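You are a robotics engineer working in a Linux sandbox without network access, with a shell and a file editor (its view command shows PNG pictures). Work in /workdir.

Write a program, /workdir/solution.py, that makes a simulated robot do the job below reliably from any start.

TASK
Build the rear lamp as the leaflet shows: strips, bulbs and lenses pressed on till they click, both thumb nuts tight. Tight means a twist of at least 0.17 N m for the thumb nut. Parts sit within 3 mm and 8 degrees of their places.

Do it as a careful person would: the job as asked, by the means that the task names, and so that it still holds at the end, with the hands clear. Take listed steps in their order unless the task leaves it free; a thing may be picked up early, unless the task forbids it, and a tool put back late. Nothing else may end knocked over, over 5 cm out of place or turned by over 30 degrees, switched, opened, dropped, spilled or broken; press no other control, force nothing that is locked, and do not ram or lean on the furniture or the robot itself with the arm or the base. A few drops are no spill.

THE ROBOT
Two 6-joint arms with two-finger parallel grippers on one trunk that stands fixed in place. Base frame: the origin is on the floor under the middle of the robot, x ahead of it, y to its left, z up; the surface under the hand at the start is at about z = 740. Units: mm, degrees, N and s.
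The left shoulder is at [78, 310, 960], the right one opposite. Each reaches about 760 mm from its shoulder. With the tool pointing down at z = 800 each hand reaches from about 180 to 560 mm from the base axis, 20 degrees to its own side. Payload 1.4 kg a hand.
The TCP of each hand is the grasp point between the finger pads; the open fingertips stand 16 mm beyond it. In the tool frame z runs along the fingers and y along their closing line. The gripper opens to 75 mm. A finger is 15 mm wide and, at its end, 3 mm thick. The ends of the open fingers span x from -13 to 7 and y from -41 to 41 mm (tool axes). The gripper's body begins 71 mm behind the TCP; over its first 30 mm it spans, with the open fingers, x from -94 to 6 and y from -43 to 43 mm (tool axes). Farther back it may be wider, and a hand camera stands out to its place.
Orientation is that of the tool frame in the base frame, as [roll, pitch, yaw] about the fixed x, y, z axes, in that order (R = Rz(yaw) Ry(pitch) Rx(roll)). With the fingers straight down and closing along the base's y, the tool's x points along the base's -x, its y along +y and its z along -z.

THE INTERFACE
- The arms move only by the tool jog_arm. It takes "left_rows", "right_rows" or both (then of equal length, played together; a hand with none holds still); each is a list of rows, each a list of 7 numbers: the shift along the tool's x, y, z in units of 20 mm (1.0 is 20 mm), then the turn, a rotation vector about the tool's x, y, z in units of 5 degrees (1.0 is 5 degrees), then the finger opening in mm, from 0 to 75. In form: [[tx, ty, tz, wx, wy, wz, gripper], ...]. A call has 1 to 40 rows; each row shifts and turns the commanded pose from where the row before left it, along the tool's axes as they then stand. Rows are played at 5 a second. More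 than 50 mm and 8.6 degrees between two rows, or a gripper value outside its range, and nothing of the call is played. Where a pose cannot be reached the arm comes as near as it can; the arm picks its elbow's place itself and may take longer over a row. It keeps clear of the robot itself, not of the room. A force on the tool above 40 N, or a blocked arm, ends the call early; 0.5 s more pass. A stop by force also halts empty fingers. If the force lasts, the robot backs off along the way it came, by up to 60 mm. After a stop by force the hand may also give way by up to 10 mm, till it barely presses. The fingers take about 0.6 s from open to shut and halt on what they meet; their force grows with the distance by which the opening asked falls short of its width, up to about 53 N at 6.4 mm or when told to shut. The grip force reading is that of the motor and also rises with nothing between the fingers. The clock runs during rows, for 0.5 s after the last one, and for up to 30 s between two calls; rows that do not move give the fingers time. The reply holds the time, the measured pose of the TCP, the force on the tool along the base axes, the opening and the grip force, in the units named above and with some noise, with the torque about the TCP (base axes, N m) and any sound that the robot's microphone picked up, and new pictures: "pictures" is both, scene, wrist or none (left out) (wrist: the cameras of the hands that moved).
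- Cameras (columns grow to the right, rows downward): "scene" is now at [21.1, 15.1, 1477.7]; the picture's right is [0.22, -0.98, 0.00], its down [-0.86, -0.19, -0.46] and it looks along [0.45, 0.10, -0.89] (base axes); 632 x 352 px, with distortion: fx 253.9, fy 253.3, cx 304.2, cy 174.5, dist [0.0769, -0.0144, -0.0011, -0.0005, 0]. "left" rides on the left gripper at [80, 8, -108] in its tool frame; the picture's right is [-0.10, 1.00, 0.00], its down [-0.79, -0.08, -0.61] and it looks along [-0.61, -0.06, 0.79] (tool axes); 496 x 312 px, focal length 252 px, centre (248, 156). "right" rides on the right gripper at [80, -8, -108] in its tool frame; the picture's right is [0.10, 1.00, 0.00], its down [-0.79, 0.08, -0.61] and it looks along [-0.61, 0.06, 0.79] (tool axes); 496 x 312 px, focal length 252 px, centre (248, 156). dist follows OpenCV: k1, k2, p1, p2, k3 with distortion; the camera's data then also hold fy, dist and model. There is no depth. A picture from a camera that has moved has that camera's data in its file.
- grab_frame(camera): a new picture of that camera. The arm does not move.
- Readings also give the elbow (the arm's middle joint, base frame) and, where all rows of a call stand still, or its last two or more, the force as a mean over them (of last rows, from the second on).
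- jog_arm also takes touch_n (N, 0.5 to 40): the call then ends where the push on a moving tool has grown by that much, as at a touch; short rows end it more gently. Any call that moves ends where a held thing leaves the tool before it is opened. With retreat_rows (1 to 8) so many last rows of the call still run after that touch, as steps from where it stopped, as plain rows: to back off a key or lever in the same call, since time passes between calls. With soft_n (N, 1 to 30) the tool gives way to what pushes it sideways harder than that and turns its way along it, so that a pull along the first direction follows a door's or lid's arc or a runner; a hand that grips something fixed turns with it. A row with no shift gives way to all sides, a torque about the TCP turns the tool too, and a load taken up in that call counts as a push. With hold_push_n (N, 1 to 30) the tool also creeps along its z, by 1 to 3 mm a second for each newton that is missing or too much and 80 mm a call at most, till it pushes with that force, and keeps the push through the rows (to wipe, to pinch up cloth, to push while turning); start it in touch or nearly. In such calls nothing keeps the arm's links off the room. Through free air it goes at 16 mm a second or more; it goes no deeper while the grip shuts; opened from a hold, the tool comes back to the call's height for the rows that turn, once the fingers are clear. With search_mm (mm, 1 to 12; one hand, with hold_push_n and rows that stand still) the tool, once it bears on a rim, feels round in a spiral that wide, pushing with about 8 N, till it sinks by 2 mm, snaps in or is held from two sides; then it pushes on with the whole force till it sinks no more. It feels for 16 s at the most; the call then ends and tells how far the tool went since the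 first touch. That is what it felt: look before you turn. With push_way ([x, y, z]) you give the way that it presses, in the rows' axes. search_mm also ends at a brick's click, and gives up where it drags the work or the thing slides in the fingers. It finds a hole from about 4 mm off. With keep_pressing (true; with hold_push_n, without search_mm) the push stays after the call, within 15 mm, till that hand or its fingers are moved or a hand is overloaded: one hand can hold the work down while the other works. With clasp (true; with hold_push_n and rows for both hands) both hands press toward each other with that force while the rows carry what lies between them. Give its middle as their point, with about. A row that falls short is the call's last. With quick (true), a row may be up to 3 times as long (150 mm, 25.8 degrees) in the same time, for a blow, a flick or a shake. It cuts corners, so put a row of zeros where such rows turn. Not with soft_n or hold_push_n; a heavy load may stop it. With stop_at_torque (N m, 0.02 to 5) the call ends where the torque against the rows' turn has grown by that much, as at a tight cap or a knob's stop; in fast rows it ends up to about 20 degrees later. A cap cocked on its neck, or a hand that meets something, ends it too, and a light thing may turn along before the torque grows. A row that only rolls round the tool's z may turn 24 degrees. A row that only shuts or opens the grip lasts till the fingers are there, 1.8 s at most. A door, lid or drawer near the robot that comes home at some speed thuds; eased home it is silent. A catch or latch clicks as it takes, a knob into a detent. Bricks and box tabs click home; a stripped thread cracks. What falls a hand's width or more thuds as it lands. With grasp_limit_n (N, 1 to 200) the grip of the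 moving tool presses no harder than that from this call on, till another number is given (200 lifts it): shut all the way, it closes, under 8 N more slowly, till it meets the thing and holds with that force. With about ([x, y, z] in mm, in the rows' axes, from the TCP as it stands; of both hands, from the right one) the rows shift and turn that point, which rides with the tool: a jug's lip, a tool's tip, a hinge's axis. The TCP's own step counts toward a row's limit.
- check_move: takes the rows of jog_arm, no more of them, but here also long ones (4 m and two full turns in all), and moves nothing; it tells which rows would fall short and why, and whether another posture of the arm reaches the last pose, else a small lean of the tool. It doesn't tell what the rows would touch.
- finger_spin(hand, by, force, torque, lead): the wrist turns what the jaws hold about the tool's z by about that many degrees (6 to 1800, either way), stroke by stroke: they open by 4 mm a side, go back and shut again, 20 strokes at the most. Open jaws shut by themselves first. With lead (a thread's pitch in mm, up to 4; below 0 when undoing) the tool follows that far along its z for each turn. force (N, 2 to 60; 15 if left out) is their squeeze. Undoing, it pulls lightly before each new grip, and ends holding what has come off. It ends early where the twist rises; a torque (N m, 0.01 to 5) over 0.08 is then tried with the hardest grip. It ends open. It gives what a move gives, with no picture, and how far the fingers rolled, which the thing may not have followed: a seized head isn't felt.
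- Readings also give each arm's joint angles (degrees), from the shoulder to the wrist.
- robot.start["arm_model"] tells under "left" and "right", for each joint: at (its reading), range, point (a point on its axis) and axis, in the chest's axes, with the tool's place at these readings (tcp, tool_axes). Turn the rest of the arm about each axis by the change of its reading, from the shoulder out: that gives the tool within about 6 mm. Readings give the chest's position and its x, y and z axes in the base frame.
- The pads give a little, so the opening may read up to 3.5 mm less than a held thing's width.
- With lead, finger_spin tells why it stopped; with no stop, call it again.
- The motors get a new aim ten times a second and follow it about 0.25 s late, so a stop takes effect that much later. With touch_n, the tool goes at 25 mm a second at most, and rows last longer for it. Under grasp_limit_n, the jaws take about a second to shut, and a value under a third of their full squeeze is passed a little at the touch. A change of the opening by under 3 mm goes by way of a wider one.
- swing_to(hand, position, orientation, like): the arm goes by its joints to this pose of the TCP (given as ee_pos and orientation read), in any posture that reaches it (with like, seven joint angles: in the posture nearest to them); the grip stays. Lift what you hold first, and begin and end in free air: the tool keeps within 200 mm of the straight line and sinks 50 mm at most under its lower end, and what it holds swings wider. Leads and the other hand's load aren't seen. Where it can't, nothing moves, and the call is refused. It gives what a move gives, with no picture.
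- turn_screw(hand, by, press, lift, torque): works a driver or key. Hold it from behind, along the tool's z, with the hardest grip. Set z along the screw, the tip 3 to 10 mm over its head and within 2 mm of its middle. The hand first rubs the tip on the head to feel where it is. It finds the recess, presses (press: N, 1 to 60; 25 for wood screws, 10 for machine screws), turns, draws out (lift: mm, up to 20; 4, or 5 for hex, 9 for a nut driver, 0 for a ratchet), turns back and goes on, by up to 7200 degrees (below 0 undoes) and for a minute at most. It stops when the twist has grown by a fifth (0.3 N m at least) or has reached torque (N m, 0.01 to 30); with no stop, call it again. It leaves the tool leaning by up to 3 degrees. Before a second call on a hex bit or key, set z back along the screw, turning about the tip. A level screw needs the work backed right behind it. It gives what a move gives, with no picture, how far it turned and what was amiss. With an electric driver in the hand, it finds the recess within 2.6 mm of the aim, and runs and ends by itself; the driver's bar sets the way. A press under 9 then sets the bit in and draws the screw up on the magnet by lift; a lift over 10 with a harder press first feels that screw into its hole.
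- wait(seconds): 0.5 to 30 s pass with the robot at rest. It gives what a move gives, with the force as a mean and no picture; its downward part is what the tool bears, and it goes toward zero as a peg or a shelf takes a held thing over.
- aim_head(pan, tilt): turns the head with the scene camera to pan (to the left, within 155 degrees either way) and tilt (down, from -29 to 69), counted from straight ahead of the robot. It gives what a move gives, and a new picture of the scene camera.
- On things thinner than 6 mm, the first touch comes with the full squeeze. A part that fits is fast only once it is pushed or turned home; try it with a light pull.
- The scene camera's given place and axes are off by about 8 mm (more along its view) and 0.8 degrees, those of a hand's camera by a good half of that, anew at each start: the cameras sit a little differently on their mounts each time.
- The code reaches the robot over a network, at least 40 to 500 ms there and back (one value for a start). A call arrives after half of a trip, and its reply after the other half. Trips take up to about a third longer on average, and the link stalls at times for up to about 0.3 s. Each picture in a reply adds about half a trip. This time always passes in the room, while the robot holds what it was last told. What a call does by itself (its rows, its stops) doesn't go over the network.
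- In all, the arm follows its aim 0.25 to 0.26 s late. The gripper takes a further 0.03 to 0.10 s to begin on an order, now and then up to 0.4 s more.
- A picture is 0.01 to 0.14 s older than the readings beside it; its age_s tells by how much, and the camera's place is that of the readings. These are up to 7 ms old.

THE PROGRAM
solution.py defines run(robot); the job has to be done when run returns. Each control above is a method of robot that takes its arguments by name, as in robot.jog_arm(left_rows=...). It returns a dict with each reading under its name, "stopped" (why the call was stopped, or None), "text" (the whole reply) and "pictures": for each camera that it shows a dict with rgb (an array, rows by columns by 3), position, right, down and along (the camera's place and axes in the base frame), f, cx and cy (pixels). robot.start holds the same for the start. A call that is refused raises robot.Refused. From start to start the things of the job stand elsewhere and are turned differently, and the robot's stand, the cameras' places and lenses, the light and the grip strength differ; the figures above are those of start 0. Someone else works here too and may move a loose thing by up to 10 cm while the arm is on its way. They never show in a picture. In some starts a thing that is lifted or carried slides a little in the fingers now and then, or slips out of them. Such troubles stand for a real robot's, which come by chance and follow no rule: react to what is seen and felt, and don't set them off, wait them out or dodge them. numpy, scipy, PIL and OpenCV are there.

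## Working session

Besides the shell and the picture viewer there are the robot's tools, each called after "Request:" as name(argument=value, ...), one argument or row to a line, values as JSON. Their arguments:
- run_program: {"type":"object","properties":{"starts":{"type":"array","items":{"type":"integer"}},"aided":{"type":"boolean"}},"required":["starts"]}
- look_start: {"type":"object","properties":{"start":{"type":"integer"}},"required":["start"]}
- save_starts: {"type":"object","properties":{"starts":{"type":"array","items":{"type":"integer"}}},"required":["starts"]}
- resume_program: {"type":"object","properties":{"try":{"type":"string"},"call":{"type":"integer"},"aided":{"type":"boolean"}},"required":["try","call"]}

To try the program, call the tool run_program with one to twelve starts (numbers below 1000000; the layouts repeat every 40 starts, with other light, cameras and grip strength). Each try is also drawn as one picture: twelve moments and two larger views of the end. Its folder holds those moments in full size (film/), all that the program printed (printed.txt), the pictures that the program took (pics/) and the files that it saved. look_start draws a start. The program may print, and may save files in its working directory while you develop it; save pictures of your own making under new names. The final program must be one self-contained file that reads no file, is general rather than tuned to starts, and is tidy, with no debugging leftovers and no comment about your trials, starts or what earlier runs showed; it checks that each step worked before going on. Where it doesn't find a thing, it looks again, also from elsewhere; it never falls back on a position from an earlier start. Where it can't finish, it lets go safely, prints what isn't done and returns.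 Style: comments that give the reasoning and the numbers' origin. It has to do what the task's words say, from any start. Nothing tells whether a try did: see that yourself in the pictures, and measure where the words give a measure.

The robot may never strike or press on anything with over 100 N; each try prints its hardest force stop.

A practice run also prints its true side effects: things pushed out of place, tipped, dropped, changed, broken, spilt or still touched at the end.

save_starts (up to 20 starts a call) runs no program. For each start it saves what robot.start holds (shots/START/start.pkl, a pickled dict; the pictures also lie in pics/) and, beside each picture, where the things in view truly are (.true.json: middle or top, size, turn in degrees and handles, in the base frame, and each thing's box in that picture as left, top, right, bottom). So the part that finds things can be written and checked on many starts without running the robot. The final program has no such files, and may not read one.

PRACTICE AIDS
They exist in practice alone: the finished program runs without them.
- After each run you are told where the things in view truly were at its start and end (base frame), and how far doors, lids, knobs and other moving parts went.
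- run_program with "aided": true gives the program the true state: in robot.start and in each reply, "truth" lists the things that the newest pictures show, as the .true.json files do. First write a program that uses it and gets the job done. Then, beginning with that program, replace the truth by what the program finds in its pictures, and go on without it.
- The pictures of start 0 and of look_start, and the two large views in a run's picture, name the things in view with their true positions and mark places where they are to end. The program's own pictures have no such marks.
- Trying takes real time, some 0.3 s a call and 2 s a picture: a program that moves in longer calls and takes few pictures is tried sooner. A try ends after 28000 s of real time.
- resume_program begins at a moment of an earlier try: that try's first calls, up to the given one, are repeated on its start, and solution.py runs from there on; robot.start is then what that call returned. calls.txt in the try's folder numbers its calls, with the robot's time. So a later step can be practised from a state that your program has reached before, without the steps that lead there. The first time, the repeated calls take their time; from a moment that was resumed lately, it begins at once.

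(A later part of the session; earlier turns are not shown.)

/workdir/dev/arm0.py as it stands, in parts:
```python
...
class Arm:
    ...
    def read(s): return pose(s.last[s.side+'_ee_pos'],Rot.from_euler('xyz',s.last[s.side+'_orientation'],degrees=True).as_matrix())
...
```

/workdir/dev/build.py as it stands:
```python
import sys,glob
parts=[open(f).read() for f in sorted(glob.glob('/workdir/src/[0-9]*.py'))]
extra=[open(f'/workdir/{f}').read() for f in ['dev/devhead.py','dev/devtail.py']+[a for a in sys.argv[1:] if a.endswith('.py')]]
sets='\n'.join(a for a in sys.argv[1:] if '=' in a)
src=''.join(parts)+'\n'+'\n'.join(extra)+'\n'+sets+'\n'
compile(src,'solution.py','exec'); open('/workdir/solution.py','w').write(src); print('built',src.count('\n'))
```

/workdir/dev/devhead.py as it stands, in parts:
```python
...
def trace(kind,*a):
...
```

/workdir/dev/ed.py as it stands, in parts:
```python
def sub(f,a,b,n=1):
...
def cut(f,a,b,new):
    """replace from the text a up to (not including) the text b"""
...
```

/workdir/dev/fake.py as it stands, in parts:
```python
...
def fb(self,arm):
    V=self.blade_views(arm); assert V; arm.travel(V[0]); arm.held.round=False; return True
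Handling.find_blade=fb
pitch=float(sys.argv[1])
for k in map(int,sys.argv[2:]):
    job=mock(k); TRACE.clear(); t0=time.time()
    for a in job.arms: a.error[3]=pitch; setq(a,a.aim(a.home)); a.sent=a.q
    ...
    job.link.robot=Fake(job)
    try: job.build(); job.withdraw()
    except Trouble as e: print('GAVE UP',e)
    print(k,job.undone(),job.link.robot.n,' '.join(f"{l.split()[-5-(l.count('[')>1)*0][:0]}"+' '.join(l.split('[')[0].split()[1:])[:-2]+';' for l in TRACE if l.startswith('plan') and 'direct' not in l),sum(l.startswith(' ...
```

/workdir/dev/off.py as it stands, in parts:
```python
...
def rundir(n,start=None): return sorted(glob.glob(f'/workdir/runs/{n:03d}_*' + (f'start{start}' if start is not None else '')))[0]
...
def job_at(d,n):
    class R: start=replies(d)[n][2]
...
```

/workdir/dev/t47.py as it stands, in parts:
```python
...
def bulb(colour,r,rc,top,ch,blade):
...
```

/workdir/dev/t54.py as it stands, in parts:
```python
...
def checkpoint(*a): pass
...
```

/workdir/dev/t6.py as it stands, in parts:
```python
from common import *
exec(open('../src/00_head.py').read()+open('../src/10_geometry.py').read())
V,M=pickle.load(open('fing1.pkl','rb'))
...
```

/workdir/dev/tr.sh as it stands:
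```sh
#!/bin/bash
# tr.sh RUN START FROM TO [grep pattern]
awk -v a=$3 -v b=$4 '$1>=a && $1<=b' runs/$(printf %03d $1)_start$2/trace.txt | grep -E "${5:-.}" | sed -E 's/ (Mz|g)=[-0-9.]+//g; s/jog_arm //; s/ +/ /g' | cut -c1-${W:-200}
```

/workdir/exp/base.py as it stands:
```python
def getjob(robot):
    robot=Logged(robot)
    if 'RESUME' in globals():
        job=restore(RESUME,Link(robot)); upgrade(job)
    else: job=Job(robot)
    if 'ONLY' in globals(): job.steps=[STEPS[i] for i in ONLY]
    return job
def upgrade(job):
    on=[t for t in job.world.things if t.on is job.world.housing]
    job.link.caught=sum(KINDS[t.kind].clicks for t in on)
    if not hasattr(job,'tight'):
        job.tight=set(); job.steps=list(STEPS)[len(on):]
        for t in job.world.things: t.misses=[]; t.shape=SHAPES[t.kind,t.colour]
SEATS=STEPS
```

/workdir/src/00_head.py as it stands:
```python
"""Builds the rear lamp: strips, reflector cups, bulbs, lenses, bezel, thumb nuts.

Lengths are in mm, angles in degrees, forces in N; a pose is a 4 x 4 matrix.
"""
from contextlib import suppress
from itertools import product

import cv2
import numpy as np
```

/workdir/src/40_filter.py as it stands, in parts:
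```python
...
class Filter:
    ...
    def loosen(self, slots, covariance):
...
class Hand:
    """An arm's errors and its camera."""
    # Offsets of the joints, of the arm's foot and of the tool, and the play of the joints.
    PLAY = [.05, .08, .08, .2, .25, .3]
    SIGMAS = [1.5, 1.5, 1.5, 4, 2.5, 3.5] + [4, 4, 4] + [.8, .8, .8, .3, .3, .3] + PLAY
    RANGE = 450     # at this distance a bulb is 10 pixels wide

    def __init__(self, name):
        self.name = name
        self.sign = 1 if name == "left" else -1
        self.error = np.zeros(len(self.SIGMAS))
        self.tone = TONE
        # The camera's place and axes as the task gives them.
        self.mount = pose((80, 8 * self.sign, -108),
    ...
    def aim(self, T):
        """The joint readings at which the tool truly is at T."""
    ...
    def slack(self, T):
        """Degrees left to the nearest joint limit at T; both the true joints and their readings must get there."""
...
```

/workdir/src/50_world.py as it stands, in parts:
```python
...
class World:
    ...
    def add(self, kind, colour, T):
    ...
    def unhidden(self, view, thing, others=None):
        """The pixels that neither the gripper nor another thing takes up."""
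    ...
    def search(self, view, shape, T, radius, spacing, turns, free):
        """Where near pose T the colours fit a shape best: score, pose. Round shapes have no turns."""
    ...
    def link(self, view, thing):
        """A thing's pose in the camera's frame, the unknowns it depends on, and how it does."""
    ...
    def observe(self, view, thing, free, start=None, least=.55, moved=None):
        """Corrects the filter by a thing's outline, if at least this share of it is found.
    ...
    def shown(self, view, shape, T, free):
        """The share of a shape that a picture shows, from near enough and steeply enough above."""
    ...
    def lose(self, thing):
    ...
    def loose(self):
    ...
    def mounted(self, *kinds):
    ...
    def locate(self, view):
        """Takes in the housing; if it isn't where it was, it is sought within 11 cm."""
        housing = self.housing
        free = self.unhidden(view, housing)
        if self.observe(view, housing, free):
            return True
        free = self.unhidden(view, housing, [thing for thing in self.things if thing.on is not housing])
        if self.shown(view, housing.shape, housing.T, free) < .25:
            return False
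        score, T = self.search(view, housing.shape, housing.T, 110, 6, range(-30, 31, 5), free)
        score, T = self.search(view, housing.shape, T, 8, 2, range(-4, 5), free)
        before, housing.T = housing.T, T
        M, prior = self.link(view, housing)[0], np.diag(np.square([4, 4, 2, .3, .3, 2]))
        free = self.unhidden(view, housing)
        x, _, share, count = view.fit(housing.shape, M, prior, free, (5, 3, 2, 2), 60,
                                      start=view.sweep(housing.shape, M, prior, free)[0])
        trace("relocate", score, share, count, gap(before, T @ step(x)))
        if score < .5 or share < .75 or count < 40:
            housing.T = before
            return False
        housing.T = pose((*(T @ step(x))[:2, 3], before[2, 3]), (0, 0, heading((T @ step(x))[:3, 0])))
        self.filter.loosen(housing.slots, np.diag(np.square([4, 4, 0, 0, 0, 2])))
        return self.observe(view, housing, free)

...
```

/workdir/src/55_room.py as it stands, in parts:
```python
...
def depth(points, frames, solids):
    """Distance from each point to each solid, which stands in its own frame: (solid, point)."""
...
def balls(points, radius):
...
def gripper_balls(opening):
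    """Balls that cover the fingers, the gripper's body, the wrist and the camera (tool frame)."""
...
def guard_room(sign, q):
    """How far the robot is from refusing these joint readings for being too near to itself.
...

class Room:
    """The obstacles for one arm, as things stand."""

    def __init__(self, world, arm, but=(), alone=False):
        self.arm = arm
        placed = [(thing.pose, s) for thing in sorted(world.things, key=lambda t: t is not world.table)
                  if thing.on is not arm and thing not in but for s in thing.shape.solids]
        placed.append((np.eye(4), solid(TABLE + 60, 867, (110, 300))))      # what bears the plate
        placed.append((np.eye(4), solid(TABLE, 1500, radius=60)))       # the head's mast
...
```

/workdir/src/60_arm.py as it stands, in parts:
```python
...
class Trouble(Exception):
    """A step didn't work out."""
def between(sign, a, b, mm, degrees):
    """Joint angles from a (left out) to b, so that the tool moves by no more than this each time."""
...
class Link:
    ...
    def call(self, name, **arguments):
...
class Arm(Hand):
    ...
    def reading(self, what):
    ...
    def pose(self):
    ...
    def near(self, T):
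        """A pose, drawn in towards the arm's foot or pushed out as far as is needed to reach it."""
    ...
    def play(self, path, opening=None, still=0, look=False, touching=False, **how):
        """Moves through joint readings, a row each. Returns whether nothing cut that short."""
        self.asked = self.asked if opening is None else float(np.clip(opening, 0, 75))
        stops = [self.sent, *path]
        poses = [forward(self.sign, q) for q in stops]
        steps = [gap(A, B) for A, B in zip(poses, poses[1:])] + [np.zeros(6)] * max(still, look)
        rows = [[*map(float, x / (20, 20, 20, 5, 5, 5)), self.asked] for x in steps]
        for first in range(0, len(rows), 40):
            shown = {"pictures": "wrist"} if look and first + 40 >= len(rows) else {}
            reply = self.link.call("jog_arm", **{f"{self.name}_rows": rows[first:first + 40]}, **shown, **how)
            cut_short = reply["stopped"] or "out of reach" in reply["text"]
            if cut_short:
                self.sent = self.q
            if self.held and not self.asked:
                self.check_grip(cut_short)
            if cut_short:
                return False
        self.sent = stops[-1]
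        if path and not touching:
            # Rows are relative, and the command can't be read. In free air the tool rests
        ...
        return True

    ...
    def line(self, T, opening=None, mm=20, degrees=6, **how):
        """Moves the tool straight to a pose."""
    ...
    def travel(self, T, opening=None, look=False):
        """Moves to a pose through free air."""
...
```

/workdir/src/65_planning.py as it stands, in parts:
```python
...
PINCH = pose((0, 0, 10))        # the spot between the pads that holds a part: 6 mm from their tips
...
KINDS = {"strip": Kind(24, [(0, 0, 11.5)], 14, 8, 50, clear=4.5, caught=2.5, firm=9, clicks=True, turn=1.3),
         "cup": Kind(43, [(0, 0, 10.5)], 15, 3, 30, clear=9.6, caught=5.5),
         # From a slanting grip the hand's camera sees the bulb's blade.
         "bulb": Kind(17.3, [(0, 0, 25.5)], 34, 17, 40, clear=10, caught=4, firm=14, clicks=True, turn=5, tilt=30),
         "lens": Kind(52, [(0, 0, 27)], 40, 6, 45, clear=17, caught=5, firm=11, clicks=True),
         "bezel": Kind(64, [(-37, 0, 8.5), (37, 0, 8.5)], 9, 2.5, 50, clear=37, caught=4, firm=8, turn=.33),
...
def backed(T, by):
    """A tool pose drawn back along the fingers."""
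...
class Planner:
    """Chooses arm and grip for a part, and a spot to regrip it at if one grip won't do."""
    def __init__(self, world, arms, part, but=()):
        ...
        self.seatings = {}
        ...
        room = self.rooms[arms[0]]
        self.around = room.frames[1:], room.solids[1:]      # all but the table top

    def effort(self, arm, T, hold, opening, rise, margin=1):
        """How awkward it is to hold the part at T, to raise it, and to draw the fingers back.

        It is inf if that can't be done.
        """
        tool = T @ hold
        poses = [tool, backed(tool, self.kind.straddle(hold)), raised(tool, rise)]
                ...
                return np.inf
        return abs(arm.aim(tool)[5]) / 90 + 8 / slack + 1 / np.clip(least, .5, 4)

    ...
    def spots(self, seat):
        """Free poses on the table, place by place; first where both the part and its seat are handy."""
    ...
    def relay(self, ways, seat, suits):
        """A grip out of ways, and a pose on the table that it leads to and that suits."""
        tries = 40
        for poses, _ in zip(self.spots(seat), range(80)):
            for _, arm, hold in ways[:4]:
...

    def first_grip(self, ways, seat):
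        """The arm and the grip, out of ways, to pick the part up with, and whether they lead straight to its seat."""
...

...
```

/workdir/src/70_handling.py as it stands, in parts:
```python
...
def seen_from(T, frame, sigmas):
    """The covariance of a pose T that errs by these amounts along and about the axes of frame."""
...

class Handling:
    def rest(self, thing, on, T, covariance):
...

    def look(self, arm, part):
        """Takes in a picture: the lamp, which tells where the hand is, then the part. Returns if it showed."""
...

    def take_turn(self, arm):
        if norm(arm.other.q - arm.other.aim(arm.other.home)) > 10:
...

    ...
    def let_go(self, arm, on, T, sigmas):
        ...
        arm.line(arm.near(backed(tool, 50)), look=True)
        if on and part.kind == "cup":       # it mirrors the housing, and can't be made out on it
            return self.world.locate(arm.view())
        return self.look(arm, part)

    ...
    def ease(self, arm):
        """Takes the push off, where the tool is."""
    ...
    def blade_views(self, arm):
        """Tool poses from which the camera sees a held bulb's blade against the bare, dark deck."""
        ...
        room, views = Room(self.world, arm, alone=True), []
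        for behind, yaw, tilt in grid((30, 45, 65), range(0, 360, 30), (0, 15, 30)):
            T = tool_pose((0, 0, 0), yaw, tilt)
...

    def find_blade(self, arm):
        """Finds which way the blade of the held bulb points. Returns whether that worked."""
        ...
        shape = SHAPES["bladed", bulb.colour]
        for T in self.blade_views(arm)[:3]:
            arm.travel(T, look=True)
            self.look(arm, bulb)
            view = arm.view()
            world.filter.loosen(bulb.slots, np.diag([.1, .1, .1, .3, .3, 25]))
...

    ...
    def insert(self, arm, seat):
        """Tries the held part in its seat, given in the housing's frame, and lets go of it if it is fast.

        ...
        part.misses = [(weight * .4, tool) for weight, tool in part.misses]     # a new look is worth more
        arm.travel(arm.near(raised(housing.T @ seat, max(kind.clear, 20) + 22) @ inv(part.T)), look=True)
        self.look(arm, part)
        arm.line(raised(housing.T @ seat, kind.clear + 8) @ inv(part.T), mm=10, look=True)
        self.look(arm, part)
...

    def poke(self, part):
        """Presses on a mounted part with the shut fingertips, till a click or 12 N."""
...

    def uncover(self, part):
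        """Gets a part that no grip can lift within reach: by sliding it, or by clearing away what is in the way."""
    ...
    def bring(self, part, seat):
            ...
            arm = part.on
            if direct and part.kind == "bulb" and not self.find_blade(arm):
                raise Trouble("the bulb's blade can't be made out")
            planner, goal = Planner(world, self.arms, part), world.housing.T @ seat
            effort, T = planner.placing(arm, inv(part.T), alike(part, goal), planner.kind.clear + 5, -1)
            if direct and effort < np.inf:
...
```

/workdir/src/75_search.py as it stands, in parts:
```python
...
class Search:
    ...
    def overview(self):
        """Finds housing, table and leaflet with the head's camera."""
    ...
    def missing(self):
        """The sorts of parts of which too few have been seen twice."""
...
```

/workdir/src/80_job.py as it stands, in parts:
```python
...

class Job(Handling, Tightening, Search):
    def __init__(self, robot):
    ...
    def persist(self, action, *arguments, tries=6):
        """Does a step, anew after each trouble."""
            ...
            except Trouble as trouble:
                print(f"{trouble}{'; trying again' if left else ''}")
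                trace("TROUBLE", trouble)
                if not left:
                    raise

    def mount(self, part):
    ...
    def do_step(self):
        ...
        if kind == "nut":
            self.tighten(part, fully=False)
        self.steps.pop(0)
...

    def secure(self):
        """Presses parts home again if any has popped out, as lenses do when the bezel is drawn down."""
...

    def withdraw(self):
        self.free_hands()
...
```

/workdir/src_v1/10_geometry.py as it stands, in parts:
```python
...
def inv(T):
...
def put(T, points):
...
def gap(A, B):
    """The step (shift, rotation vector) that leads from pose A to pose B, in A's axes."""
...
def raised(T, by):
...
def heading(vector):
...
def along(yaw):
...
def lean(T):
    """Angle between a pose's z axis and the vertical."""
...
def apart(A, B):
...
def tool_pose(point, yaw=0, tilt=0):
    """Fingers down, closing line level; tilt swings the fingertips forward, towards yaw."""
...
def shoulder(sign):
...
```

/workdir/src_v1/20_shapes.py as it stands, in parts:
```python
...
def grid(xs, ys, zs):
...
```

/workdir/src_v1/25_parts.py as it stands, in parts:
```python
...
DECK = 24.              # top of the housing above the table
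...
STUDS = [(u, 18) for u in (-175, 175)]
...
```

```bash
cd /workdir; W=130 dev/tr.sh 37 46 430 720 'twist|^ *[0-9]+ nut|run down|stroke|CHECK' | awk '{printf "%s | ", $0} END{print ""}' | sed -E 's/ +/ /g' | cut -c1-3000; for s in 124 145 148 172; do echo; echo $s;  W=130 dev/tr.sh 37 $s 400 1720 'twist|^ *[0-9]+ nut|run down|stroke' | awk '{ $1=""; printf "%s|", $0} END{print ""}' | sed -E 's/ +/ /g; s/twist //g' | cut -c1-1500; done; cat runs/037_start46/printed.txt
```

```text
 437 CHECKPOINT bezel on [1222s cpu 91 rss 130] | 445 CHECKPOINT nut over [1243s cpu 94 rss 130] | 457 stroke left 30 0.0 | 499 run down 0.05 | 500 nut True [-0.35 -0.19 -0.75 0. -0.02 -0.02] | 500 CHECKPOINT nut on [1760s cpu 96 rss 130] | 508 CHECKPOINT nut over [1791s cpu 100 rss 130] | 520 stroke left 29 10.0 | 562 run down 0.05 | 563 nut True [ 0.05 -0.14 -0.56 0. 0.02 0. ] | 563 CHECKPOINT nut on [2216s cpu 101 rss 130] | 635 stroke left 30 0.0 | 640 twist 0.03 | 642 twist 0.03 | 644 twist 0.02 | 646 twist 0.05 | 648 twist 0.06 | 650 twist 0.06 | 652 twist 0.14 | 654 twist 0.11 | 656 twist 0.13 | 658 twist 0.12 | 660 twist 0.15 | 662 twist 0.18 | 664 twist 0.24 | 666 twist 0.24 | 668 twist 0.28 | 671 nut True [-0.41 -0.12 -0.29 -0. -0. 0.03] | 671 stroke left 29 10.0 | 676 twist 0.05 | 678 twist 0.04 | 680 twist 0.06 | 682 twist 0.08 | 684 twist 0.1 | 686 twist 0.06 | 688 twist 0.1 | 690 twist 0.12 | 692 twist 0.15 | 694 twist 0.15 | 696 twist 0.21 | 698 twist 0.23 | 700 twist 0.27 | 702 twist 0.3 | 705 nut True [-0.06 -0.14 -0.43 0.02 0.02 -0.04] | 705 stroke left 30 0.0 | 710 twist 0.19 | 712 twist 0.28 | 714 twist 0.3 | 717 nut True [-0.35 -0.27 -0.59 0.02 -0.01 -0. ] | 717 CHECKPOINT tight [2709s cpu 110 rss 130] | 

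124
 stroke left 31 0.0| run down 0.04| nut True [ 0.25 0.54 -0.42 -0.01 0.04 0.01]| stroke left 30 0.0| run down 0.04| nut True [ 0.27 -0.2 -0.42 0.04 0. -0.01]| stroke left 30 0.0| 0.04| 0.06| 0.06| 0.06| 0.04| 0.08| 0.14| 0.11| 0.16| 0.18| 0.18| 0.26| 0.24| 0.26| 0.28| nut True [-0.07 -0.32 0.33 0.03 0.01 -0. ]| stroke left 31 0.0| 0.05| 0.06| 0.11| 0.1| 0.08| 0.16| 0.1| 0.12| 0.14| 0.12| 0.22| 0.29| nut True [ 0.43 0.28 0.13 -0.01 0.02 -0.02]| stroke left 30 0.0| 0.14| 0.26| 0.23| 0.26| 0.34| nut True [ 0.17 -0.32 -0.37 0.03 -0.01 -0. ]|

145
 stroke left 29 10.0| run down 0.04| nut True [-0.15 0.57 -0.94 -0.04 -0.02 -0.01]| stroke left 29 10.0| run down 0.06| nut True [ 0.33 0.15 -1.24 0.02 0.01 -0.01]| stroke left 29 10.0| 0.04| 0.06| 0.1| 0.11| 0.06| 0.12| 0.12| 0.13| 0.11| 0.18| 0.25| 0.24| 0.25| 0.29| nut True [ 0.16 -0.27 -0.85 0.02 -0.01 -0.02]| stroke left 29 10.0| 0.03| 0.05| 0.07| 0.03| 0.06| 0.07| 0.1| 0.06| 0.11| 0.14| 0.14| 0.14| 0.18| 0.23| 0.26| 0.29| nut True [ 0.18 0.02 -0.12 0.01 -0.01 0.01]| stroke left 29 10.0| 0.13| 0.19| 0.23| 0.28| nut True [ 0.06 0.25 -0.8 -0. -0. 0.01]|

148
 stroke left 30 0.0| run down 0.04| nut True [ 0.08 0.56 -0.43 -0.01 0.02 -0. ]| stroke left 31 0.0| run down 0.04| nut True [ 0.2 -0.18 -0.65 0. 0. 0. ]| stroke left 30 0.0| 0.0| 0.06| 0.06| 0.04| 0.06| 0.08| 0.09| 0.12| 0.11| 0.15| 0.16| 0.18| 0.11| 0.17| 0.22| 0.24| 0.32| nut True [ 0.39 0.08 -0.19 0. 0. -0. ]| stroke left 31 0.0| 0.05| 0.06| 0.08| 0.1| 0.08| 0.14| 0.15| 0.17| 0.2| 0.23| 0.24| 0.22| 0.32| nut True [ 1.18 0.48 -3.98 -0.05 0.08 -0. ]| stroke left 30 0.0| 0.2| 0.26| 0.25| 0.14| 0.22| 0.25| 0.32| nut True [ 0.39 0.22 0.32 -0.02 0.01 -0.03]|

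172
 stroke left 30 0.0| run down 0.03| nut True [-0.09 0.58 -1.8 -0.05 -0.02 -0.01]| stroke left 30 0.0| run down 0.05| nut True [ 0.42 0.05 -1.08 -0.01 0.02 -0.03]| stroke left 30 0.0| 0.04| 0.07| 0.08| 0.1| 0.11| 0.12| 0.14| 0.21| 0.17| 0.18| 0.19| 0.3| 0.28| nut True [ 0.24 -0.17 -0.33 0.02 -0.04 -0.01]| stroke left 30 0.0| 0.02| 0.03| 0.03| -0.03| 0.14| 0.05| 0.1| 0.12| 0.12| 0.09| 0.15| 0.22| 0.18| 0.26| 0.28| nut True [ 0.14 -0.05 0.08 0.02 -0.02 0.03]| stroke left 30 0.0| 0.26| 0.31| nut True [ 0.22 0.24 -0.06 0. 0.02 0.01]|
Not done: a part has popped out.
```

```bash
cd /workdir; python - <<'E'
import glob,re,collections
st=collections.defaultdict(lambda:[0,0,0])
for d in sorted(glob.glob('runs/037_start*')):
    L=open(d+'/trace.txt').read().split('\n')
    obs=[(int(l.split()[0]),int(re.search(r' n(\d+)',l)[1]),float(re.search(r'sh([\d.]+)',l)[1]),float(re.search(r' d([\d.]+)',l)[1])) for l in L if re.search('obs [lr] housing',l)]
    print(d,len(obs),'fail',sum(o[2]<.55 or o[3]>=7 for o in obs),'fail with n>40',[(o) for o in obs if (o[2]<.55 or o[3]>=7) and o[1]>40][:9])
    for l in L:
        if 'CHECKPOINT' in l and ' over' in l:
            c=int(l.split()[0]); k=l.split(' over')[0].split()[-1]
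            ok=[o[2]>=.55 and o[3]<7 for o in obs if c-1<=o[0]<=c]
            st[k][min(sum(ok),2)]+=1
print(dict(st))
E
cat dev/off.py | head -60; cat dev/t74.py
```

```text
runs/037_start123 226 fail 62 fail with n>40 [(59, 152, 0.13, 1.1), (60, 135, 0.13, 2.7), (93, 173, 0.14, 3.6), (94, 154, 0.11, 1.1), (134, 146, 0.17, 3.9), (135, 129, 0.12, 1.8), (180, 45, 0.02, 0.1), (195, 146, 0.17, 0.6), (196, 144, 0.13, 2.5)]
runs/037_start124 167 fail 26 fail with n>40 [(492, 152, 0.01, 0.2)]
runs/037_start127 100 fail 20 fail with n>40 [(155, 76, 0.44, 1.0), (162, 100, 0.46, 2.1)]
runs/037_start145 211 fail 45 fail with n>40 [(28, 93, 0.54, 3.2)]
runs/037_start147 100 fail 27 fail with n>40 []
runs/037_start148 166 fail 40 fail with n>40 [(35, 344, 0.23, 1.6), (36, 291, 0.29, 1.8), (37, 266, 0.24, 1.1), (38, 317, 0.36, 1.7), (163, 50, 0.54, 0.7)]
runs/037_start156 376 fail 109 fail with n>40 []
runs/037_start172 183 fail 52 fail with n>40 [(30, 72, 0.27, 2.5), (31, 297, 0.17, 1.1), (32, 296, 0.28, 4.3), (33, 293, 0.2, 1.2)]
runs/037_start181 0 fail 0 fail with n>40 []
runs/037_start46 173 fail 30 fail with n>40 []
{'strip': [7, 4, 17], 'cup': [0, 1, 35], 'bulb': [0, 1, 33], 'lens': [0, 0, 29], 'bezel': [0, 0, 7], 'nut': [0, 1, 11]}
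# offline access to a run: the built solution.py, a checkpoint and the log
import sys; sys.path.insert(0,'/workdir/dev')
exec(compile(open('/workdir/solution.py').read(),'/workdir/solution.py','exec'))
from common import pics,bgr,up,label,load,json,glob
from common import grid as montage
def rundir(n,start=None): return sorted(glob.glob(f'/workdir/runs/{n:03d}_*' + (f'start{start}' if start is not None else '')))[0]
def replies(d): return {n:(name,kw,r) for n,name,kw,r in load(d+'/log.pkl')}
def job_at(d,n):
    class R: start=replies(d)[n][2]
    return restore(f'{d}/ck_{n}.pkl',Link(R))
def canvas(view,k=2,gam=.7): return up(bgr(view.rgb.astype(np.uint8),False,gam),k)
def dots(im,u,k=2,col=(0,255,0),r=12):
    for p in np.clip(u,-50,2000): cv2.circle(im,tuple(np.round(((p+.5)*k-.5)*16).astype(int).tolist()),r,col,-1,cv2.LINE_AA,4)
    return im
def overlay(job,arm,r,things=None,k=2,crop=None):
    v=View(r['pictures'][arm.name]); job.link.reply=r; v.joints=arm.q; v.opening=arm.opening; v.eye=arm
    im=cv2.resize(canvas(v,1,.7),None,fx=k,fy=k,interpolation=cv2.INTER_CUBIC)
    for t in things or job.world.things:
        if t.kind in('table',): continue
        M=inv(arm.camera(v))@t.pose
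        dots(im,v.outline(t.shape,M,v.free)[1],k,(0,255,0) if t.on is not arm else (255,255,0),int(6*k))
    if crop is not None:
        c=v.pixels(put(inv(arm.mount),(0,0,16))).round().astype(int); a,b=crop
        im=im[max(0,k*(c[1]-b)):k*(c[1]+b),max(0,k*(c[0]-a)):k*(c[0]+a)]
    return im
from off import *
d=rundir(37,123); R=replies(d)
for n in (35,60,196,403,421,506,699):
    job=job_at(d,n); print(n,job.arms[0].error[:15].round(1), job.world.housing.T[:3,3].round(1),lean(job.world.housing.T).round(2))
for n in (60,94,135,196,229,309,367):
  for a,b in ((0,4),(.15,4),(.3,4),(.3,8)):
    job=job_at(d,n); arm=job.arms[0]; w=job.world; v=arm.view(); h=w.housing
    e0=arm.error.copy(); d0=w.doubt(v,h); M0=w.link(v,h)[0]
    w.filter.loosen(arm.slots,np.diag(np.square(np.r_[a*np.array(Hand.SIGMAS[:15]),b*np.array(Hand.PLAY)])))
    w.filter.loosen(h.slots,np.diag(np.square([2,2,0,0,0,.5])))
    t=time.time(); ok=w.observe(v,h,w.unhidden(v,h),least=.6)
    print(n,a,b,ok,TRACE[-1][8:],d0.round(1) if a==0 else '',(arm.error-e0)[:6].round(1) if ok else '')
```

```bash
cd /workdir; cp -r src src_037; cat > /tmp/e1.py <<'E'
import sys; sys.path.insert(0,'/workdir/dev')
from ed import *
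# ---- 3: the housing isn't recognised
sub('50_world.py','''        if self.shown(view, housing.shape, housing.T, free) < .25:
            return False
''','''        if self.shown(view, housing.shape, housing.T, free) < .25:
            return False
        # In a posture unlike those so far, the arm may be farther off than the filter allows for.
        before = self.filter.P.copy()
        self.filter.loosen(view.eye.slots, np.diag(np.square(view.eye.ASTRAY)))
        self.filter.loosen(housing.slots, np.diag(np.square([2, 2, 0, 0, 0, .5])))
        if self.observe(view, housing, self.unhidden(view, housing), least=.62):
            return True
        self.filter.P = before
''')
sub('40_filter.py','''    RANGE = 450 ''','''    ASTRAY = [.3 * sigma for sigma in SIGMAS[:15]] + [6 * sigma for sigma in PLAY]
    RANGE = 450 ''')
cut('70_handling.py','    def look(self, arm, part):','    def take_turn','''    def look(self, arm, part, keen=False):
        """Takes in a picture: the lamp, which tells where the hand is, then the part. Returns if the lamp showed.

        A held part may have slid. For a bulb, whose glass is faint, that is only
        believed against a plain ground, which keen vouches for.
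        """
        view, world = arm.view(), self.world
        located = world.locate(view)
        for thing in world.mounted("bezel", "lens"):
            if thing is not part:
                located |= world.observe(view, thing, world.unhidden(view, thing), least=.7)
        if part.on is arm:
            world.filter.loosen(part.slots, .12 ** 2 * sliding(part))
            world.observe(view, part, view.inner, least=.45,
                          moved=4 ** 2 * sliding(part) if keen or part.kind != "bulb" else None)
        elif not (part.on and part.kind == "cup"):      # a cup mirrors the housing, and can't be made out on it
            world.observe(view, part, world.unhidden(view, part), least=.45,
                          moved=None if part.on else np.diag(np.square([4, 4, 1, 1, 1, 4])))
        return located

''')
sub('70_handling.py','''class Handling:''','''def sliding(part):
    """The covariance of a held part's sliding by about 1 mm, in all the ways that the pads leave free."""
    return seen_from(part.T, PINCH, [1, .1, 1, .2, 2.5, 1])


class Handling:''')
sub('70_handling.py','''        if on and part.kind == "cup":       # it mirrors the housing, and can't be made out on it
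            return self.world.locate(arm.view())
        return self.look(arm, part)''','''        self.look(arm, part)''')
sub('70_handling.py','''        arm.travel(arm.near(raised(housing.T @ seat, max(kind.clear, 20) + 22) @ inv(part.T)), look=True)
        self.look(arm, part)
        arm.line(''','''        for higher in (22, 60, 110):
            arm.travel(arm.near(raised(housing.T @ seat, max(kind.clear, 20) + higher) @ inv(part.T)), look=True)
            if self.look(arm, part):
                break
        else:
            raise Trouble("the housing can't be made out")
        if higher > 22:
            arm.travel(arm.near(raised(housing.T @ seat, max(kind.clear, 20) + 22) @ inv(part.T)), look=True)
            self.look(arm, part)
        arm.line(''')
# rows that are too long
sub('60_arm.py','''        stops = [self.sent, *path]
        poses''','''        stops = [self.sent]
        for q in path:
            stops += between(self.sign, stops[-1], q, 49, 8.4)      # the most that a row may take
        poses''')
# ---- 5: bulbs
sub('70_handling.py','grid((30, 45, 65), range(0, 360, 30), (0, 15, 30))','grid((30, 45, 65, 90), range(0, 360, 30), (0, 15, 30, 45))')
sub('70_handling.py','''        for T in self.blade_views(arm)[:3]:
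            arm.travel(T, look=True)
            self.look(arm, bulb)
''','''        for T in self.blade_views(arm)[:4]:
            arm.travel(T, look=True)
            self.look(arm, bulb, keen=True)
''')
sub('70_handling.py','''                return True
        return False

    def next_try''','''                return True
            world.filter.loosen(bulb.slots, 2 ** 2 * sliding(bulb))
        return False

    def next_try''')
sub('70_handling.py','''            if direct and part.kind == "bulb" and not self.find_blade(arm):
                raise Trouble("the bulb's blade can't be made out")
''','''            if direct and part.kind == "bulb" and not self.find_blade(arm):
                part.failures.append((arm.name, inv(part.T)))
                raise Trouble("the bulb's blade can't be made out")
''')
# ---- 4: berth
sub('65_planning.py','''        self.around = room.frames[1:], room.solids[1:]      # all but the table top
''','''        self.around = room.frames[1:], room.solids[1:]      # all but the table top
        self.neighbours = solids_of(thing for thing in world.loose() if thing not in (part, *but) and thing.kind in KINDS)

    def berth(self, tool, opening):
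        """How far the gripper stays from the other loose parts, which a brush may tip or shift."""
        body = gripper_balls(opening)
        return (depth(put(tool, body[:, :3]), *self.neighbours) - body[:, 3]).min(initial=np.inf)
''')
sub('65_planning.py','''        return abs(arm.aim(tool)[5]) / 90 + 8 / slack + 1 / np.clip(least, .5, 4)''',
'''        crowding = max(9 - self.berth(tool, opening), 0) / 4
        return abs(arm.aim(tool)[5]) / 90 + 8 / slack + 1 / np.clip(least, .5, 4) + crowding''')
cut('65_planning.py','        tries = 40\n','    def first_grip','''        for berth in (14, 3):
            tries = 25
            for poses in islice(self.spots(seat), 80):
                for _, arm, hold in ways[:4]:
                    roomy = [T for T in poses if tries > 0 and self.berth(T @ hold, self.kind.open) > berth]
                    efforts = [self.effort(arm, T, hold, self.kind.width + 8, 20) for T in roomy]
                    for i in np.argsort(efforts)[:1 if self.part.round else 4]:
                        if efforts[i] < np.inf and (tries := tries - 1) >= 0 and suits(roomy[i]):
                            return arm, hold, roomy[i]
        raise Trouble(f"no place found to set the {self.part} down")

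''')
sub('55_room.py','''class Room:''','''def solids_of(things):
    """The solids of some things and their frames, as depth() takes them."""
    placed = [(thing.pose, s) for thing in things for s in thing.shape.solids]
    return np.reshape([frame for frame, _ in placed], (-1, 4, 4)), np.reshape([s for _, s in placed], (-1, 8))


class Room:''')
sub('00_head.py','from contextlib import suppress\nfrom itertools import product','from contextlib import contextmanager, suppress\nfrom itertools import islice, product')
E
python /tmp/e1.py
cat > src/72_nuts.py <<'E'


# ---------------------------------------------------------------- tightening
# A nut runs down freely for about six turns; then its twist grows by 0.01 N m a degree.

TWIST = .21     # N m: safely over the 0.17 asked for; with much more the bezel squeezes the lenses out of their catches
NUT_SEATS = [pose((*place, DECK + 11.8)) for place in STUDS]    # on the bezel, which rests on the lenses' flanges
THREAD = 6      # a nut slides onto its stud till it is this far above its seat


class Tightening:
    def stroke(self, nut, seat):
        """The arm and the holds, 8 degrees apart, of the longest clockwise stroke on a nut."""
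        kind, planner = KINDS["nut"], Planner(self.world, self.arms, nut)
        best = 0, None, []
        for arm in self.arms:
            for tilt in (0, 10, 20, 30, 40):
                holds = [kind.hold(kind.points[0], turn, tilt) for turn in range(360, 0, -8)]
                free = [planner.effort(arm, self.world.housing.T @ seat, hold, kind.width + 8, 0) < np.inf
                        for hold in holds]
                for first in np.flatnonzero(free):
                    length = (2 * free + [False])[first:].index(False)
                    if length - tilt / 5 > best[0]:
                        best = length - tilt / 5, arm, (2 * holds)[first:first + length]
        if len(best[2]) < 6:
            raise Trouble("no hand has room to turn the nut")
        return best[1:]

    @contextmanager
    def at_nut(self, nut, way=1):
        """Puts open fingers round a nut; gives the arm and the joint readings of a stroke. Way -1 undoes."""
        kind, housing = KINDS["nut"], self.world.housing
        seat = min(NUT_SEATS, key=lambda seat: apart(seat, nut.T))
        arm, holds = self.stroke(nut, seat)
        trace("stroke", arm.name, len(holds), 180 - lean(holds[0]))
        holds = holds if way > 0 else holds[5::-1]
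        self.take_turn(arm)
        arm.travel(arm.near(backed(housing.T @ seat @ holds[0], 40)), kind.width + 8, look=True)
        self.look(arm, nut)
        arm.line(housing.T @ seat @ holds[0], mm=8, still=2)
        yield arm, [arm.aim(housing.T @ seat @ hold) for hold in holds]
        self.ease(arm)
        arm.play([], kind.width + 8, still=2, touching=True)
        arm.line(arm.near(backed(arm.pose, 45)), mm=10, look=True)
        # The twist may have turned the housing a little.
        self.world.filter.loosen(housing.slots, np.diag(np.square([2, 3, 0, 0, 0, 1])))
        self.rest(nut, housing, seat, np.diag(np.square([.5, .5, 2, .3, .3, 1])))
        self.look(arm, nut)
        trace("nut", gap(seat, nut.T))

    def pinch(self, arm, nut, squeeze):
        arm.play([], 0, still=2, grasp_limit_n=squeeze)
        if abs(arm.opening - KINDS["nut"].width) > 4:
            self.world.lose(nut)
            raise Trouble("the nut isn't on its stud")

    def run_down(self, nut):
        """Turns a nut till it resists, and notes the torque that the arm reads while it runs freely."""
        idle = [.04]
        with self.at_nut(nut) as (arm, path):
            for _ in range(9 * 45 // len(path)):
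                self.pinch(arm, nut, 15)        # a light grip slips before the thread suffers
                if not arm.play(path[1:], touching=True, stop_at_torque=.08):
                    self.idle[nut] = np.median(idle)
                    trace("run down", self.idle[nut], len(idle))
                    return
                idle.append(arm.reading("wrist_torque")[2])
                arm.play([], KINDS["nut"].width + 8, still=2, touching=True)
                arm.play(path[-2::-1])
        raise Trouble("the nut turns without end")

    def twist(self, arm, nut):
        """The torque that a nut resists with. Single readings scatter by 0.025 N m, so those that matter are repeated."""
        readings = [arm.reading("wrist_torque")[2] - self.idle[nut]]
        while len(readings) < (2 if np.mean(readings) < TWIST - .05 else 6):
            self.link.call("wait", seconds=.5)
            readings.append(arm.reading("wrist_torque")[2] - self.idle[nut])
        trace("twist", np.mean(readings), np.array(readings))
        return np.mean(readings)

    def pull_up(self, nut):
        """Turns a nut on for up to 72 degrees, in steps that shrink as it gets tight. Returns its twist."""
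        with self.at_nut(nut) as (arm, path):
            self.pinch(arm, nut, 45)
            path = [q for a, b in zip(path[:9], path[1:]) for q in np.linspace(a, b, 5)[1:]]    # 2 degrees apart
            twist = 0
            while path and twist < TWIST:
                stride = min(int(np.clip((TWIST - twist) / .04, 1, 3)), len(path))
                arm.play([path[stride - 1]], still=2, touching=True)
                path, twist = path[stride:], self.twist(arm, nut)
        return twist

    def tighten(self, nut):
        for _ in range(4):
            twist = self.pull_up(nut)
            if twist >= TWIST:
                self.tight.add(nut)
                return
            if twist < .08:     # something else than the bezel had stopped the nut
                self.run_down(nut)
        raise Trouble("the nut doesn't get tight")

    def slacken(self, nut):
        """Undoes a nut by 32 degrees, which takes all its twist off."""
        self.tight.discard(nut)
        with self.at_nut(nut, -1) as (arm, path):
            self.pinch(arm, nut, 45)
            arm.play(path[1:5], still=2, touching=True)
E
cat > /tmp/e2.py <<'E'
import sys; sys.path.insert(0,'/workdir/dev')
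from ed import *
cut('70_handling.py','    def poke(self, part):','    def uncover','''    def tap(self, part, count):
        """Presses a mounted part home with the shut fingertips. Returns whether it stayed in as they left.

        Each count has another spot and depth; the deepest press comes to about 15 N.
        """
        spot = (*(6 * (part.kind == "lens") * along(137 * count))[:2], KINDS[part.kind].top)
        planner = Planner(self.world, self.arms, part)
        holds = [(backed(tool_pose(spot, turn, tilt), 16), tilt) for turn in range(0, 360, 30) for tilt in (0, 10, 20, 35)]
        effort, arm, hold = min(((planner.effort(arm, part.pose, hold, 0, 14) + tilt / 10, arm, hold)
                                 for hold, tilt in holds for arm in self.arms), key=lambda way: way[0])
        if effort == np.inf:
            raise Trouble(f"no hand can press the {part}")
        self.take_turn(arm)
        arm.travel(raised(part.pose @ hold, 14), 0, look=True)
        self.look(arm, part)
        T = part.pose @ hold
        arm.line(raised(T, -(5, 8)[count % 2]), mm=8, still=2, touching=True)
        caught, push = self.link.caught, arm.push
        arm.line(raised(T, 14), mm=30, still=2, touching=True)
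        trace("tapped", str(part), part.T[0, 3], push, self.link.caught - caught, self.popped())
        return self.link.caught >= caught

''')
cut('80_job.py','    def secure(self):','    def withdraw','''    def secure(self, *kinds):
        """Presses parts of these kinds home again while any has popped out. Returns whether all are in."""
        queue = []
        for count in range(4 * len(self.world.mounted(*kinds))):
            if self.popped() <= 0:
                self.link.call("wait", seconds=1.5)
            if self.popped() <= 0:
                break
            queue = queue or self.world.mounted(*kinds)
            part = queue.pop(0)
            if not self.tap(part, count + count // 4):
                queue.append(part)
        return self.popped() <= 0

    def fasten(self):
        """Tightens the nuts. The bezel, as it is drawn down, makes lenses pop out of their catches."""
        nuts = self.world.mounted("nut")
        for left in reversed(range(3)):
            for nut in nuts:
                self.persist(self.tighten, nut)
            checkpoint(self, "tight")
            if self.persist(self.secure, "lens") or not left:
                return
            # Under a slack bezel the lenses catch more easily.
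            for nut in nuts:
                self.persist(self.slacken, nut)
            self.persist(self.secure, "lens")

    def build(self):
        for arm in self.arms:
            arm.play(between(arm.sign, arm.q, arm.aim(arm.home), 45, 8))
        self.overview()
        self.persist(self.take_stock)
        trace('things', [(str(t), t.belief, t.T[:3, 3].round().tolist()) for t in self.world.loose()], self.missing())
        checkpoint(self, "begun")
        self.assemble()

    def assemble(self):
        while self.steps:
            kind, popped = self.steps[0][0], self.popped()
            self.persist(self.do_step)
            if self.popped() > max(popped, 0) and kind not in ("bezel", "nut"):
                self.persist(self.secure, "strip", "lens" if kind == "lens" else "bulb")
        self.fasten()

''')
sub('80_job.py','''            self.tighten(part, fully=False)''','''            self.run_down(part)''')
sub('80_job.py','''                print(f"{trouble}{'; trying again' if left else ''}")
                trace("TROUBLE", trouble)
                if not left:
                    raise''','''                trace("TROUBLE", trouble)
                if not left or self.link.reply["t"] > PATIENCE:
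                    raise
                print(f"{trouble}; trying again")''')
sub('80_job.py','''class Job(''','''PATIENCE = 3000     # s after which a step isn't tried anew: twice what the whole job takes


class Job(''')
sub('80_job.py','''        job.build()
''','''        job.assemble() if job.world.housing else job.build()
''')
E
python /tmp/e2.py; python dev/build.py exp/base.py; cat dev/fake.py | head -150
```

```text
built 2452
# a smoke test: arms that follow exactly, blind, with crude contacts
from mock import *
import off
from scipy.spatial.transform import Rotation
class Fake:
    class Refused(Exception): pass
    def __init__(s,job): s.job=job; s.r=job.link.reply; s.n=0; s.turn=0; s.T={a.name:forward(a.sign,a.q) for a in job.arms}; s.snapped=set(); s.popped=0
    def wait(s,seconds): s.r['text']=''; return s.r
    def jog_arm(s,**kw):
        s.n+=1; r=s.r; r['stopped']=None; r['text']=''
        for a in s.job.arms:
            r.setdefault(a.name+'_force',[0,0,0]); r.setdefault(a.name+'_wrist_torque',[0,0,0])
            for row in kw.get(a.name+'_rows',[]):
                x=np.array(row[:6])*(20,20,20,5,5,5); assert norm(x[:3])<=50 and norm(x[3:])<=8.6,x
                s.T[a.name]=s.T[a.name]@step(x)
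            if a.name+'_rows' not in kw: continue
            T=a.true(joints(a.sign,s.T[a.name])); F=0
            near=[t for t in s.job.world.things if t.kind in KINDS and distance(t,put(T,(0,0,12))[None],True)[0]<4.5]
            o=max(row[6],max(KINDS[t.kind].width for t in near) if near and not a.held and r[a.name+'_opening']>10 else KINDS[a.held.kind].width if a.held else 0)
            if a.held:
                P=T@a.held.T; seat=s.job.world.housing.T@s.job.steps[0][2]; on=apart(P,seat)<6
                pen=(seat[2,3] if on else TABLE)-P[2,3]
                if pen>0:
                    F=2*pen; T[2,3]+=pen
                    if on and KINDS[a.held.kind].clicks and a.held not in s.snapped: s.snapped.add(a.held); r['text']='snap'
            elif s.popped and o==0 and any(distance(t,put(T,(0,0,17))[None])[0]<0 for t in s.job.world.mounted('lens')): s.popped-=1; r['text']='snap'
            if 'stop_at_torque' in kw:
                s.turn+=1
                if s.turn%4==0:
                    r['stopped']='torque'; s.T[a.name]=forward(a.sign,a.q); T=a.pose
                    if s.turn==8: s.popped=4; r['text']='pop pop pop pop'
            r[a.name+'_wrist_torque']=[0,0,.4 if len(kw[a.name+'_rows'])==3 else 0]
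            T=forward(a.sign,a.aim(T)); r[a.name+"_force"]=[0,0,F]; r[a.name+'_ee_pos']=T[:3,3]; r[a.name+'_orientation']=Rotation.from_matrix(T[:3,:3]).as_euler('xyz',degrees=True); r[a.name+'_opening']=o
        return r
off.checkpoint=off.compare=lambda *a:None
Handling.look=lambda *a:True; Handling.watch=lambda *a:True; World.locate=lambda *a:True; Arm.view=lambda s:None
def fb(self,arm):
    V=self.blade_views(arm); assert V; arm.travel(V[0]); arm.held.round=False; return True
Handling.find_blade=fb
pitch=float(sys.argv[1])
for k in map(int,sys.argv[2:]):
    job=mock(k); TRACE.clear(); t0=time.time()
    for a in job.arms: a.error[3]=pitch; setq(a,a.aim(a.home)); a.sent=a.q
    w=job.world
    for (kind,colour),(n,_,_) in EVIDENT.items():
        while kind!='rack' and w.count(kind,colour)<n:
            t=w.add(kind,colour,pose((300,300,TABLE))); t.belief=4; t.T=next(p for p in Planner(w,job.arms,t).spots(w.housing.T) if p)[0]
    job.link.robot=Fake(job)
    try: job.build(); job.withdraw()
    except Trouble as e: print('GAVE UP',e)
    print(k,job.undone(),job.link.robot.n,' '.join(f"{l.split()[-5-(l.count('[')>1)*0][:0]}"+' '.join(l.split('[')[0].split()[1:])[:-2]+';' for l in TRACE if l.startswith('plan') and 'direct' not in l),sum(l.startswith('poked') for l in TRACE),f'{time.time()-t0:.0f}s',flush=True)
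```

```bash
cd /workdir; sed -i 's/for up to 72 degrees/for up to 64 degrees/' src/72_nuts.py; python dev/build.py exp/base.py; sed -i 's/job.build()/job.assemble()/; s/lambda \*a:True; Handling.watch/lambda *a,**k:True; Handling.watch/; s/startswith(.poked.)/startswith("tapped")/' dev/fake.py; cd dev; export OMP_NUM_THREADS=1; (timeout 280 python fake.py 0 4 5 27 > /tmp/f1.txt 2>&1 &) ; cat > t75.py <<'E'
from off import *
d=rundir(37,147); import os
cks=sorted(int(f[3:-4]) for f in os.listdir(d) if f.startswith('ck_')); job=job_at(d,cks[-1]); w=job.world
b=[t for t in w.loose() if t.kind=='bulb' and t.T[1,3]<-200][0]; print(b,b.T[:3,3],[(str(t),t.T[:2,3].round()) for t in w.loose() if apart(t.T,b.T)<200])
arm=job.arms[1]; print(arm.error[:9]); pl=Planner(w,job.arms,b); kind=KINDS['bulb']
out=heading(b.T[:3,3]-shoulder(-1))-heading(b.T[:3,0])
for tilt in (0,10,20,30,40):
  row=[]
  for turn in range(-180,180,30):
    tool=b.T@kind.hold(kind.points[0],out+turn,tilt); q=arm.aim(tool); R=pl.rooms[arm]
    body=arm.balls(q,kind.open,True); hand=body[9:]; thin=body[body[:,3]==0]
    row.append(f"{arm.slack(tool):.0f}/{(depth(body[:,:3],R.frames,R.solids)-body[:,3]).min():.0f}/{(depth(hand[:,:3],*R.foot)-hand[:,3]).min():.0f}/{guard_room(-1,q):.0f}")
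  print(tilt,' '.join(row))
E
python t75.py; cat mock.py; cat t48.py
```

```text
built 2452
red bulb [ 224.86 -290.31  740.58] [('rack', array([ 380., -176.])), ('red bulb', array([ 225., -290.]))]
[-0.1   0.28  0.07 -1.3  -0.06  1.26 -0.19 -0.37 -1.38]
0 -63/15/6/-14 -22/10/-2/-19 13/20/25/-15 18/20/48/-3 22/20/51/18 25/20/12/18 26/20/4/12 25/20/12/20 22/20/51/15 18/20/48/-7 12/20/25/-17 -23/9/-2/-18
10 -63/19/24/-5 -30/19/13/-12 2/19/27/-11 17/19/47/-3 17/19/49/7 17/2/-0/3 17/-0/-17/-4 17/19/-1/3 17/19/49/7 17/19/47/-6 1/19/28/-12 -31/19/13/-11
20 -63/19/44/4 -36/19/31/-5 -9/19/33/-7 18/19/47/-4 12/19/40/-6 9/-17/-7/-7 7/-22/-34/-10 8/19/-7/-7 12/19/40/2 18/19/47/-5 -10/19/33/-7 -37/19/31/-3
30 -63/18/65/21 -42/18/51/3 -19/18/43/-3 9/18/48/-4 10/11/33/-12 1/-30/-9/-19 -3/-32/-48/-19 1/18/-9/-19 10/18/33/-3 9/18/48/-5 -19/18/43/-2 -42/18/50/6
40 -63/18/86/40 -46/18/71/17 -28/18/55/1 -4/18/47/-4 10/6/29/-13 -5/-33/-9/-12 -12/-32/-58/-12 -5/18/-9/-12 10/18/29/-6 -4/18/47/-4 -28/18/55/3 -47/18/71/23
# a world from the saved truth, and arms that are where they are told
from off import *
from reach import things
NAMES={'lamp housing':('housing',None),'reflector cup':('cup',None),'bezel':('bezel',None),'thumb nut':('nut',None),'reflex strip':('strip',None),'clear lens':('lens','white')}
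def sort_of(n):
    if n in NAMES: return NAMES[n]
    c,k=n.split()[0],n.split()[-1]
    return (k,c) if k in('bulb','lens') else None
class FakeRobot:
    start={'text':'','pictures':{}}
def setq(arm,q,o=40):
    from scipy.spatial.transform import Rotation
    T=forward(arm.sign,q); r=arm.link.reply
    r[arm.name+'_ee_pos']=T[:3,3]; r[arm.name+'_orientation']=Rotation.from_matrix(T[:3,:3]).as_euler('xyz',degrees=True); r[arm.name+'_opening']=o
def mock(k):
    R=FakeRobot(); R.start={'text':'','pictures':{}}
    for n,s in(('left',1),('right',-1)):
        R.start.update({n+'_ee_pos':[300,300*s,960],n+'_orientation':[180,0,180],n+'_opening':40})
    job=Job(R); w=job.world
    for a in job.arms: setq(a,a.aim(a.home)); a.sent=a.q
    T=things(k); H=[t for t in T if t['name']=='lamp housing'][0]
    w.housing=w.add('housing',None,pose((*H['centre'][:2],TABLE),(0,0,H['yaw'])))
    L=pickle.load(open('/workdir/dev/layouts.pkl','rb'))[k]
    w.table=w.add('table',None,L['table']); w.table.T[2,3]=TABLE; w.table.T[:3,:3]=rot((0,0,heading(L['table'][:3,0]))); w.leaflet=w.add('leaflet',None,L['leaflet'])
    for t in T:
        s=sort_of(t['name'])
        if s and s[0]!='housing':
            P=true_pose(t); P[2,3]=TABLE+(6 if P[2,3]>744 else 0)
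            if all(apart(P,o.T)>5 or o.kind!=s[0] for o in w.things): w.add(*s,P).belief=4
    for a,b,P in L['more']:
        if w.count(a,b)<EVIDENT[a,b][0]: w.add(a,b,pose((*P[:2,3],TABLE),(0,0,heading(P[:3,0])))).belief=4
    return job
TABLE_OFF=(0,94,0)
if __name__=='__main__':
    j=job_at(rundir(23),288); w=j.world
    print(gap(w.housing.T,w.table.T),gap(w.housing.T,w.leaflet.T))
    for k in range(40):
        w=mock(k).world; print(k,len(w.loose()),[(s,w.count(*s)) for s in EVIDENT if w.count(*s)!=EVIDENT[s][0] and s[0]!='rack'],gap(w.table.T,w.leaflet.T)[[0,1,5]].round(),end=' | ')
from mock import *
pitch=float(sys.argv[1])
for k in map(int,sys.argv[2:]):
    job=mock(k); w=job.world; out=[]; t0=time.time()
    for a in job.arms: a.error[3]=pitch; setq(a,a.aim(a.home)); a.sent=a.q
    for kind,colour,seat in SEATS:
        c=[t for t in w.loose() if (t.kind,t.colour)==(kind,colour)]
        if not c: part=w.add(kind,colour,seat)
        else:
            goal=w.housing.T@seat; part=min(c,key=lambda t:apart(t.T,goal))
            r=int(min(norm((part.T[:3,3]-shoulder(a.sign))[:2]) for a in job.arms))
            p=Planner(w,job.arms,part)
            if r>560 and not p.holds(part.pose):
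                d=p.drag()
                out.append(f'{{{kind} {r} t{180-lean(d[1]):.0f} nip{(d[1]@NIP)[:3,3].round()}}}' if d else f'<<{kind} {r}>>')
        part.on,part.T=w.housing,seat
    if out: print(k,' '.join(out),f'{time.time()-t0:.0f}s',flush=True)
```

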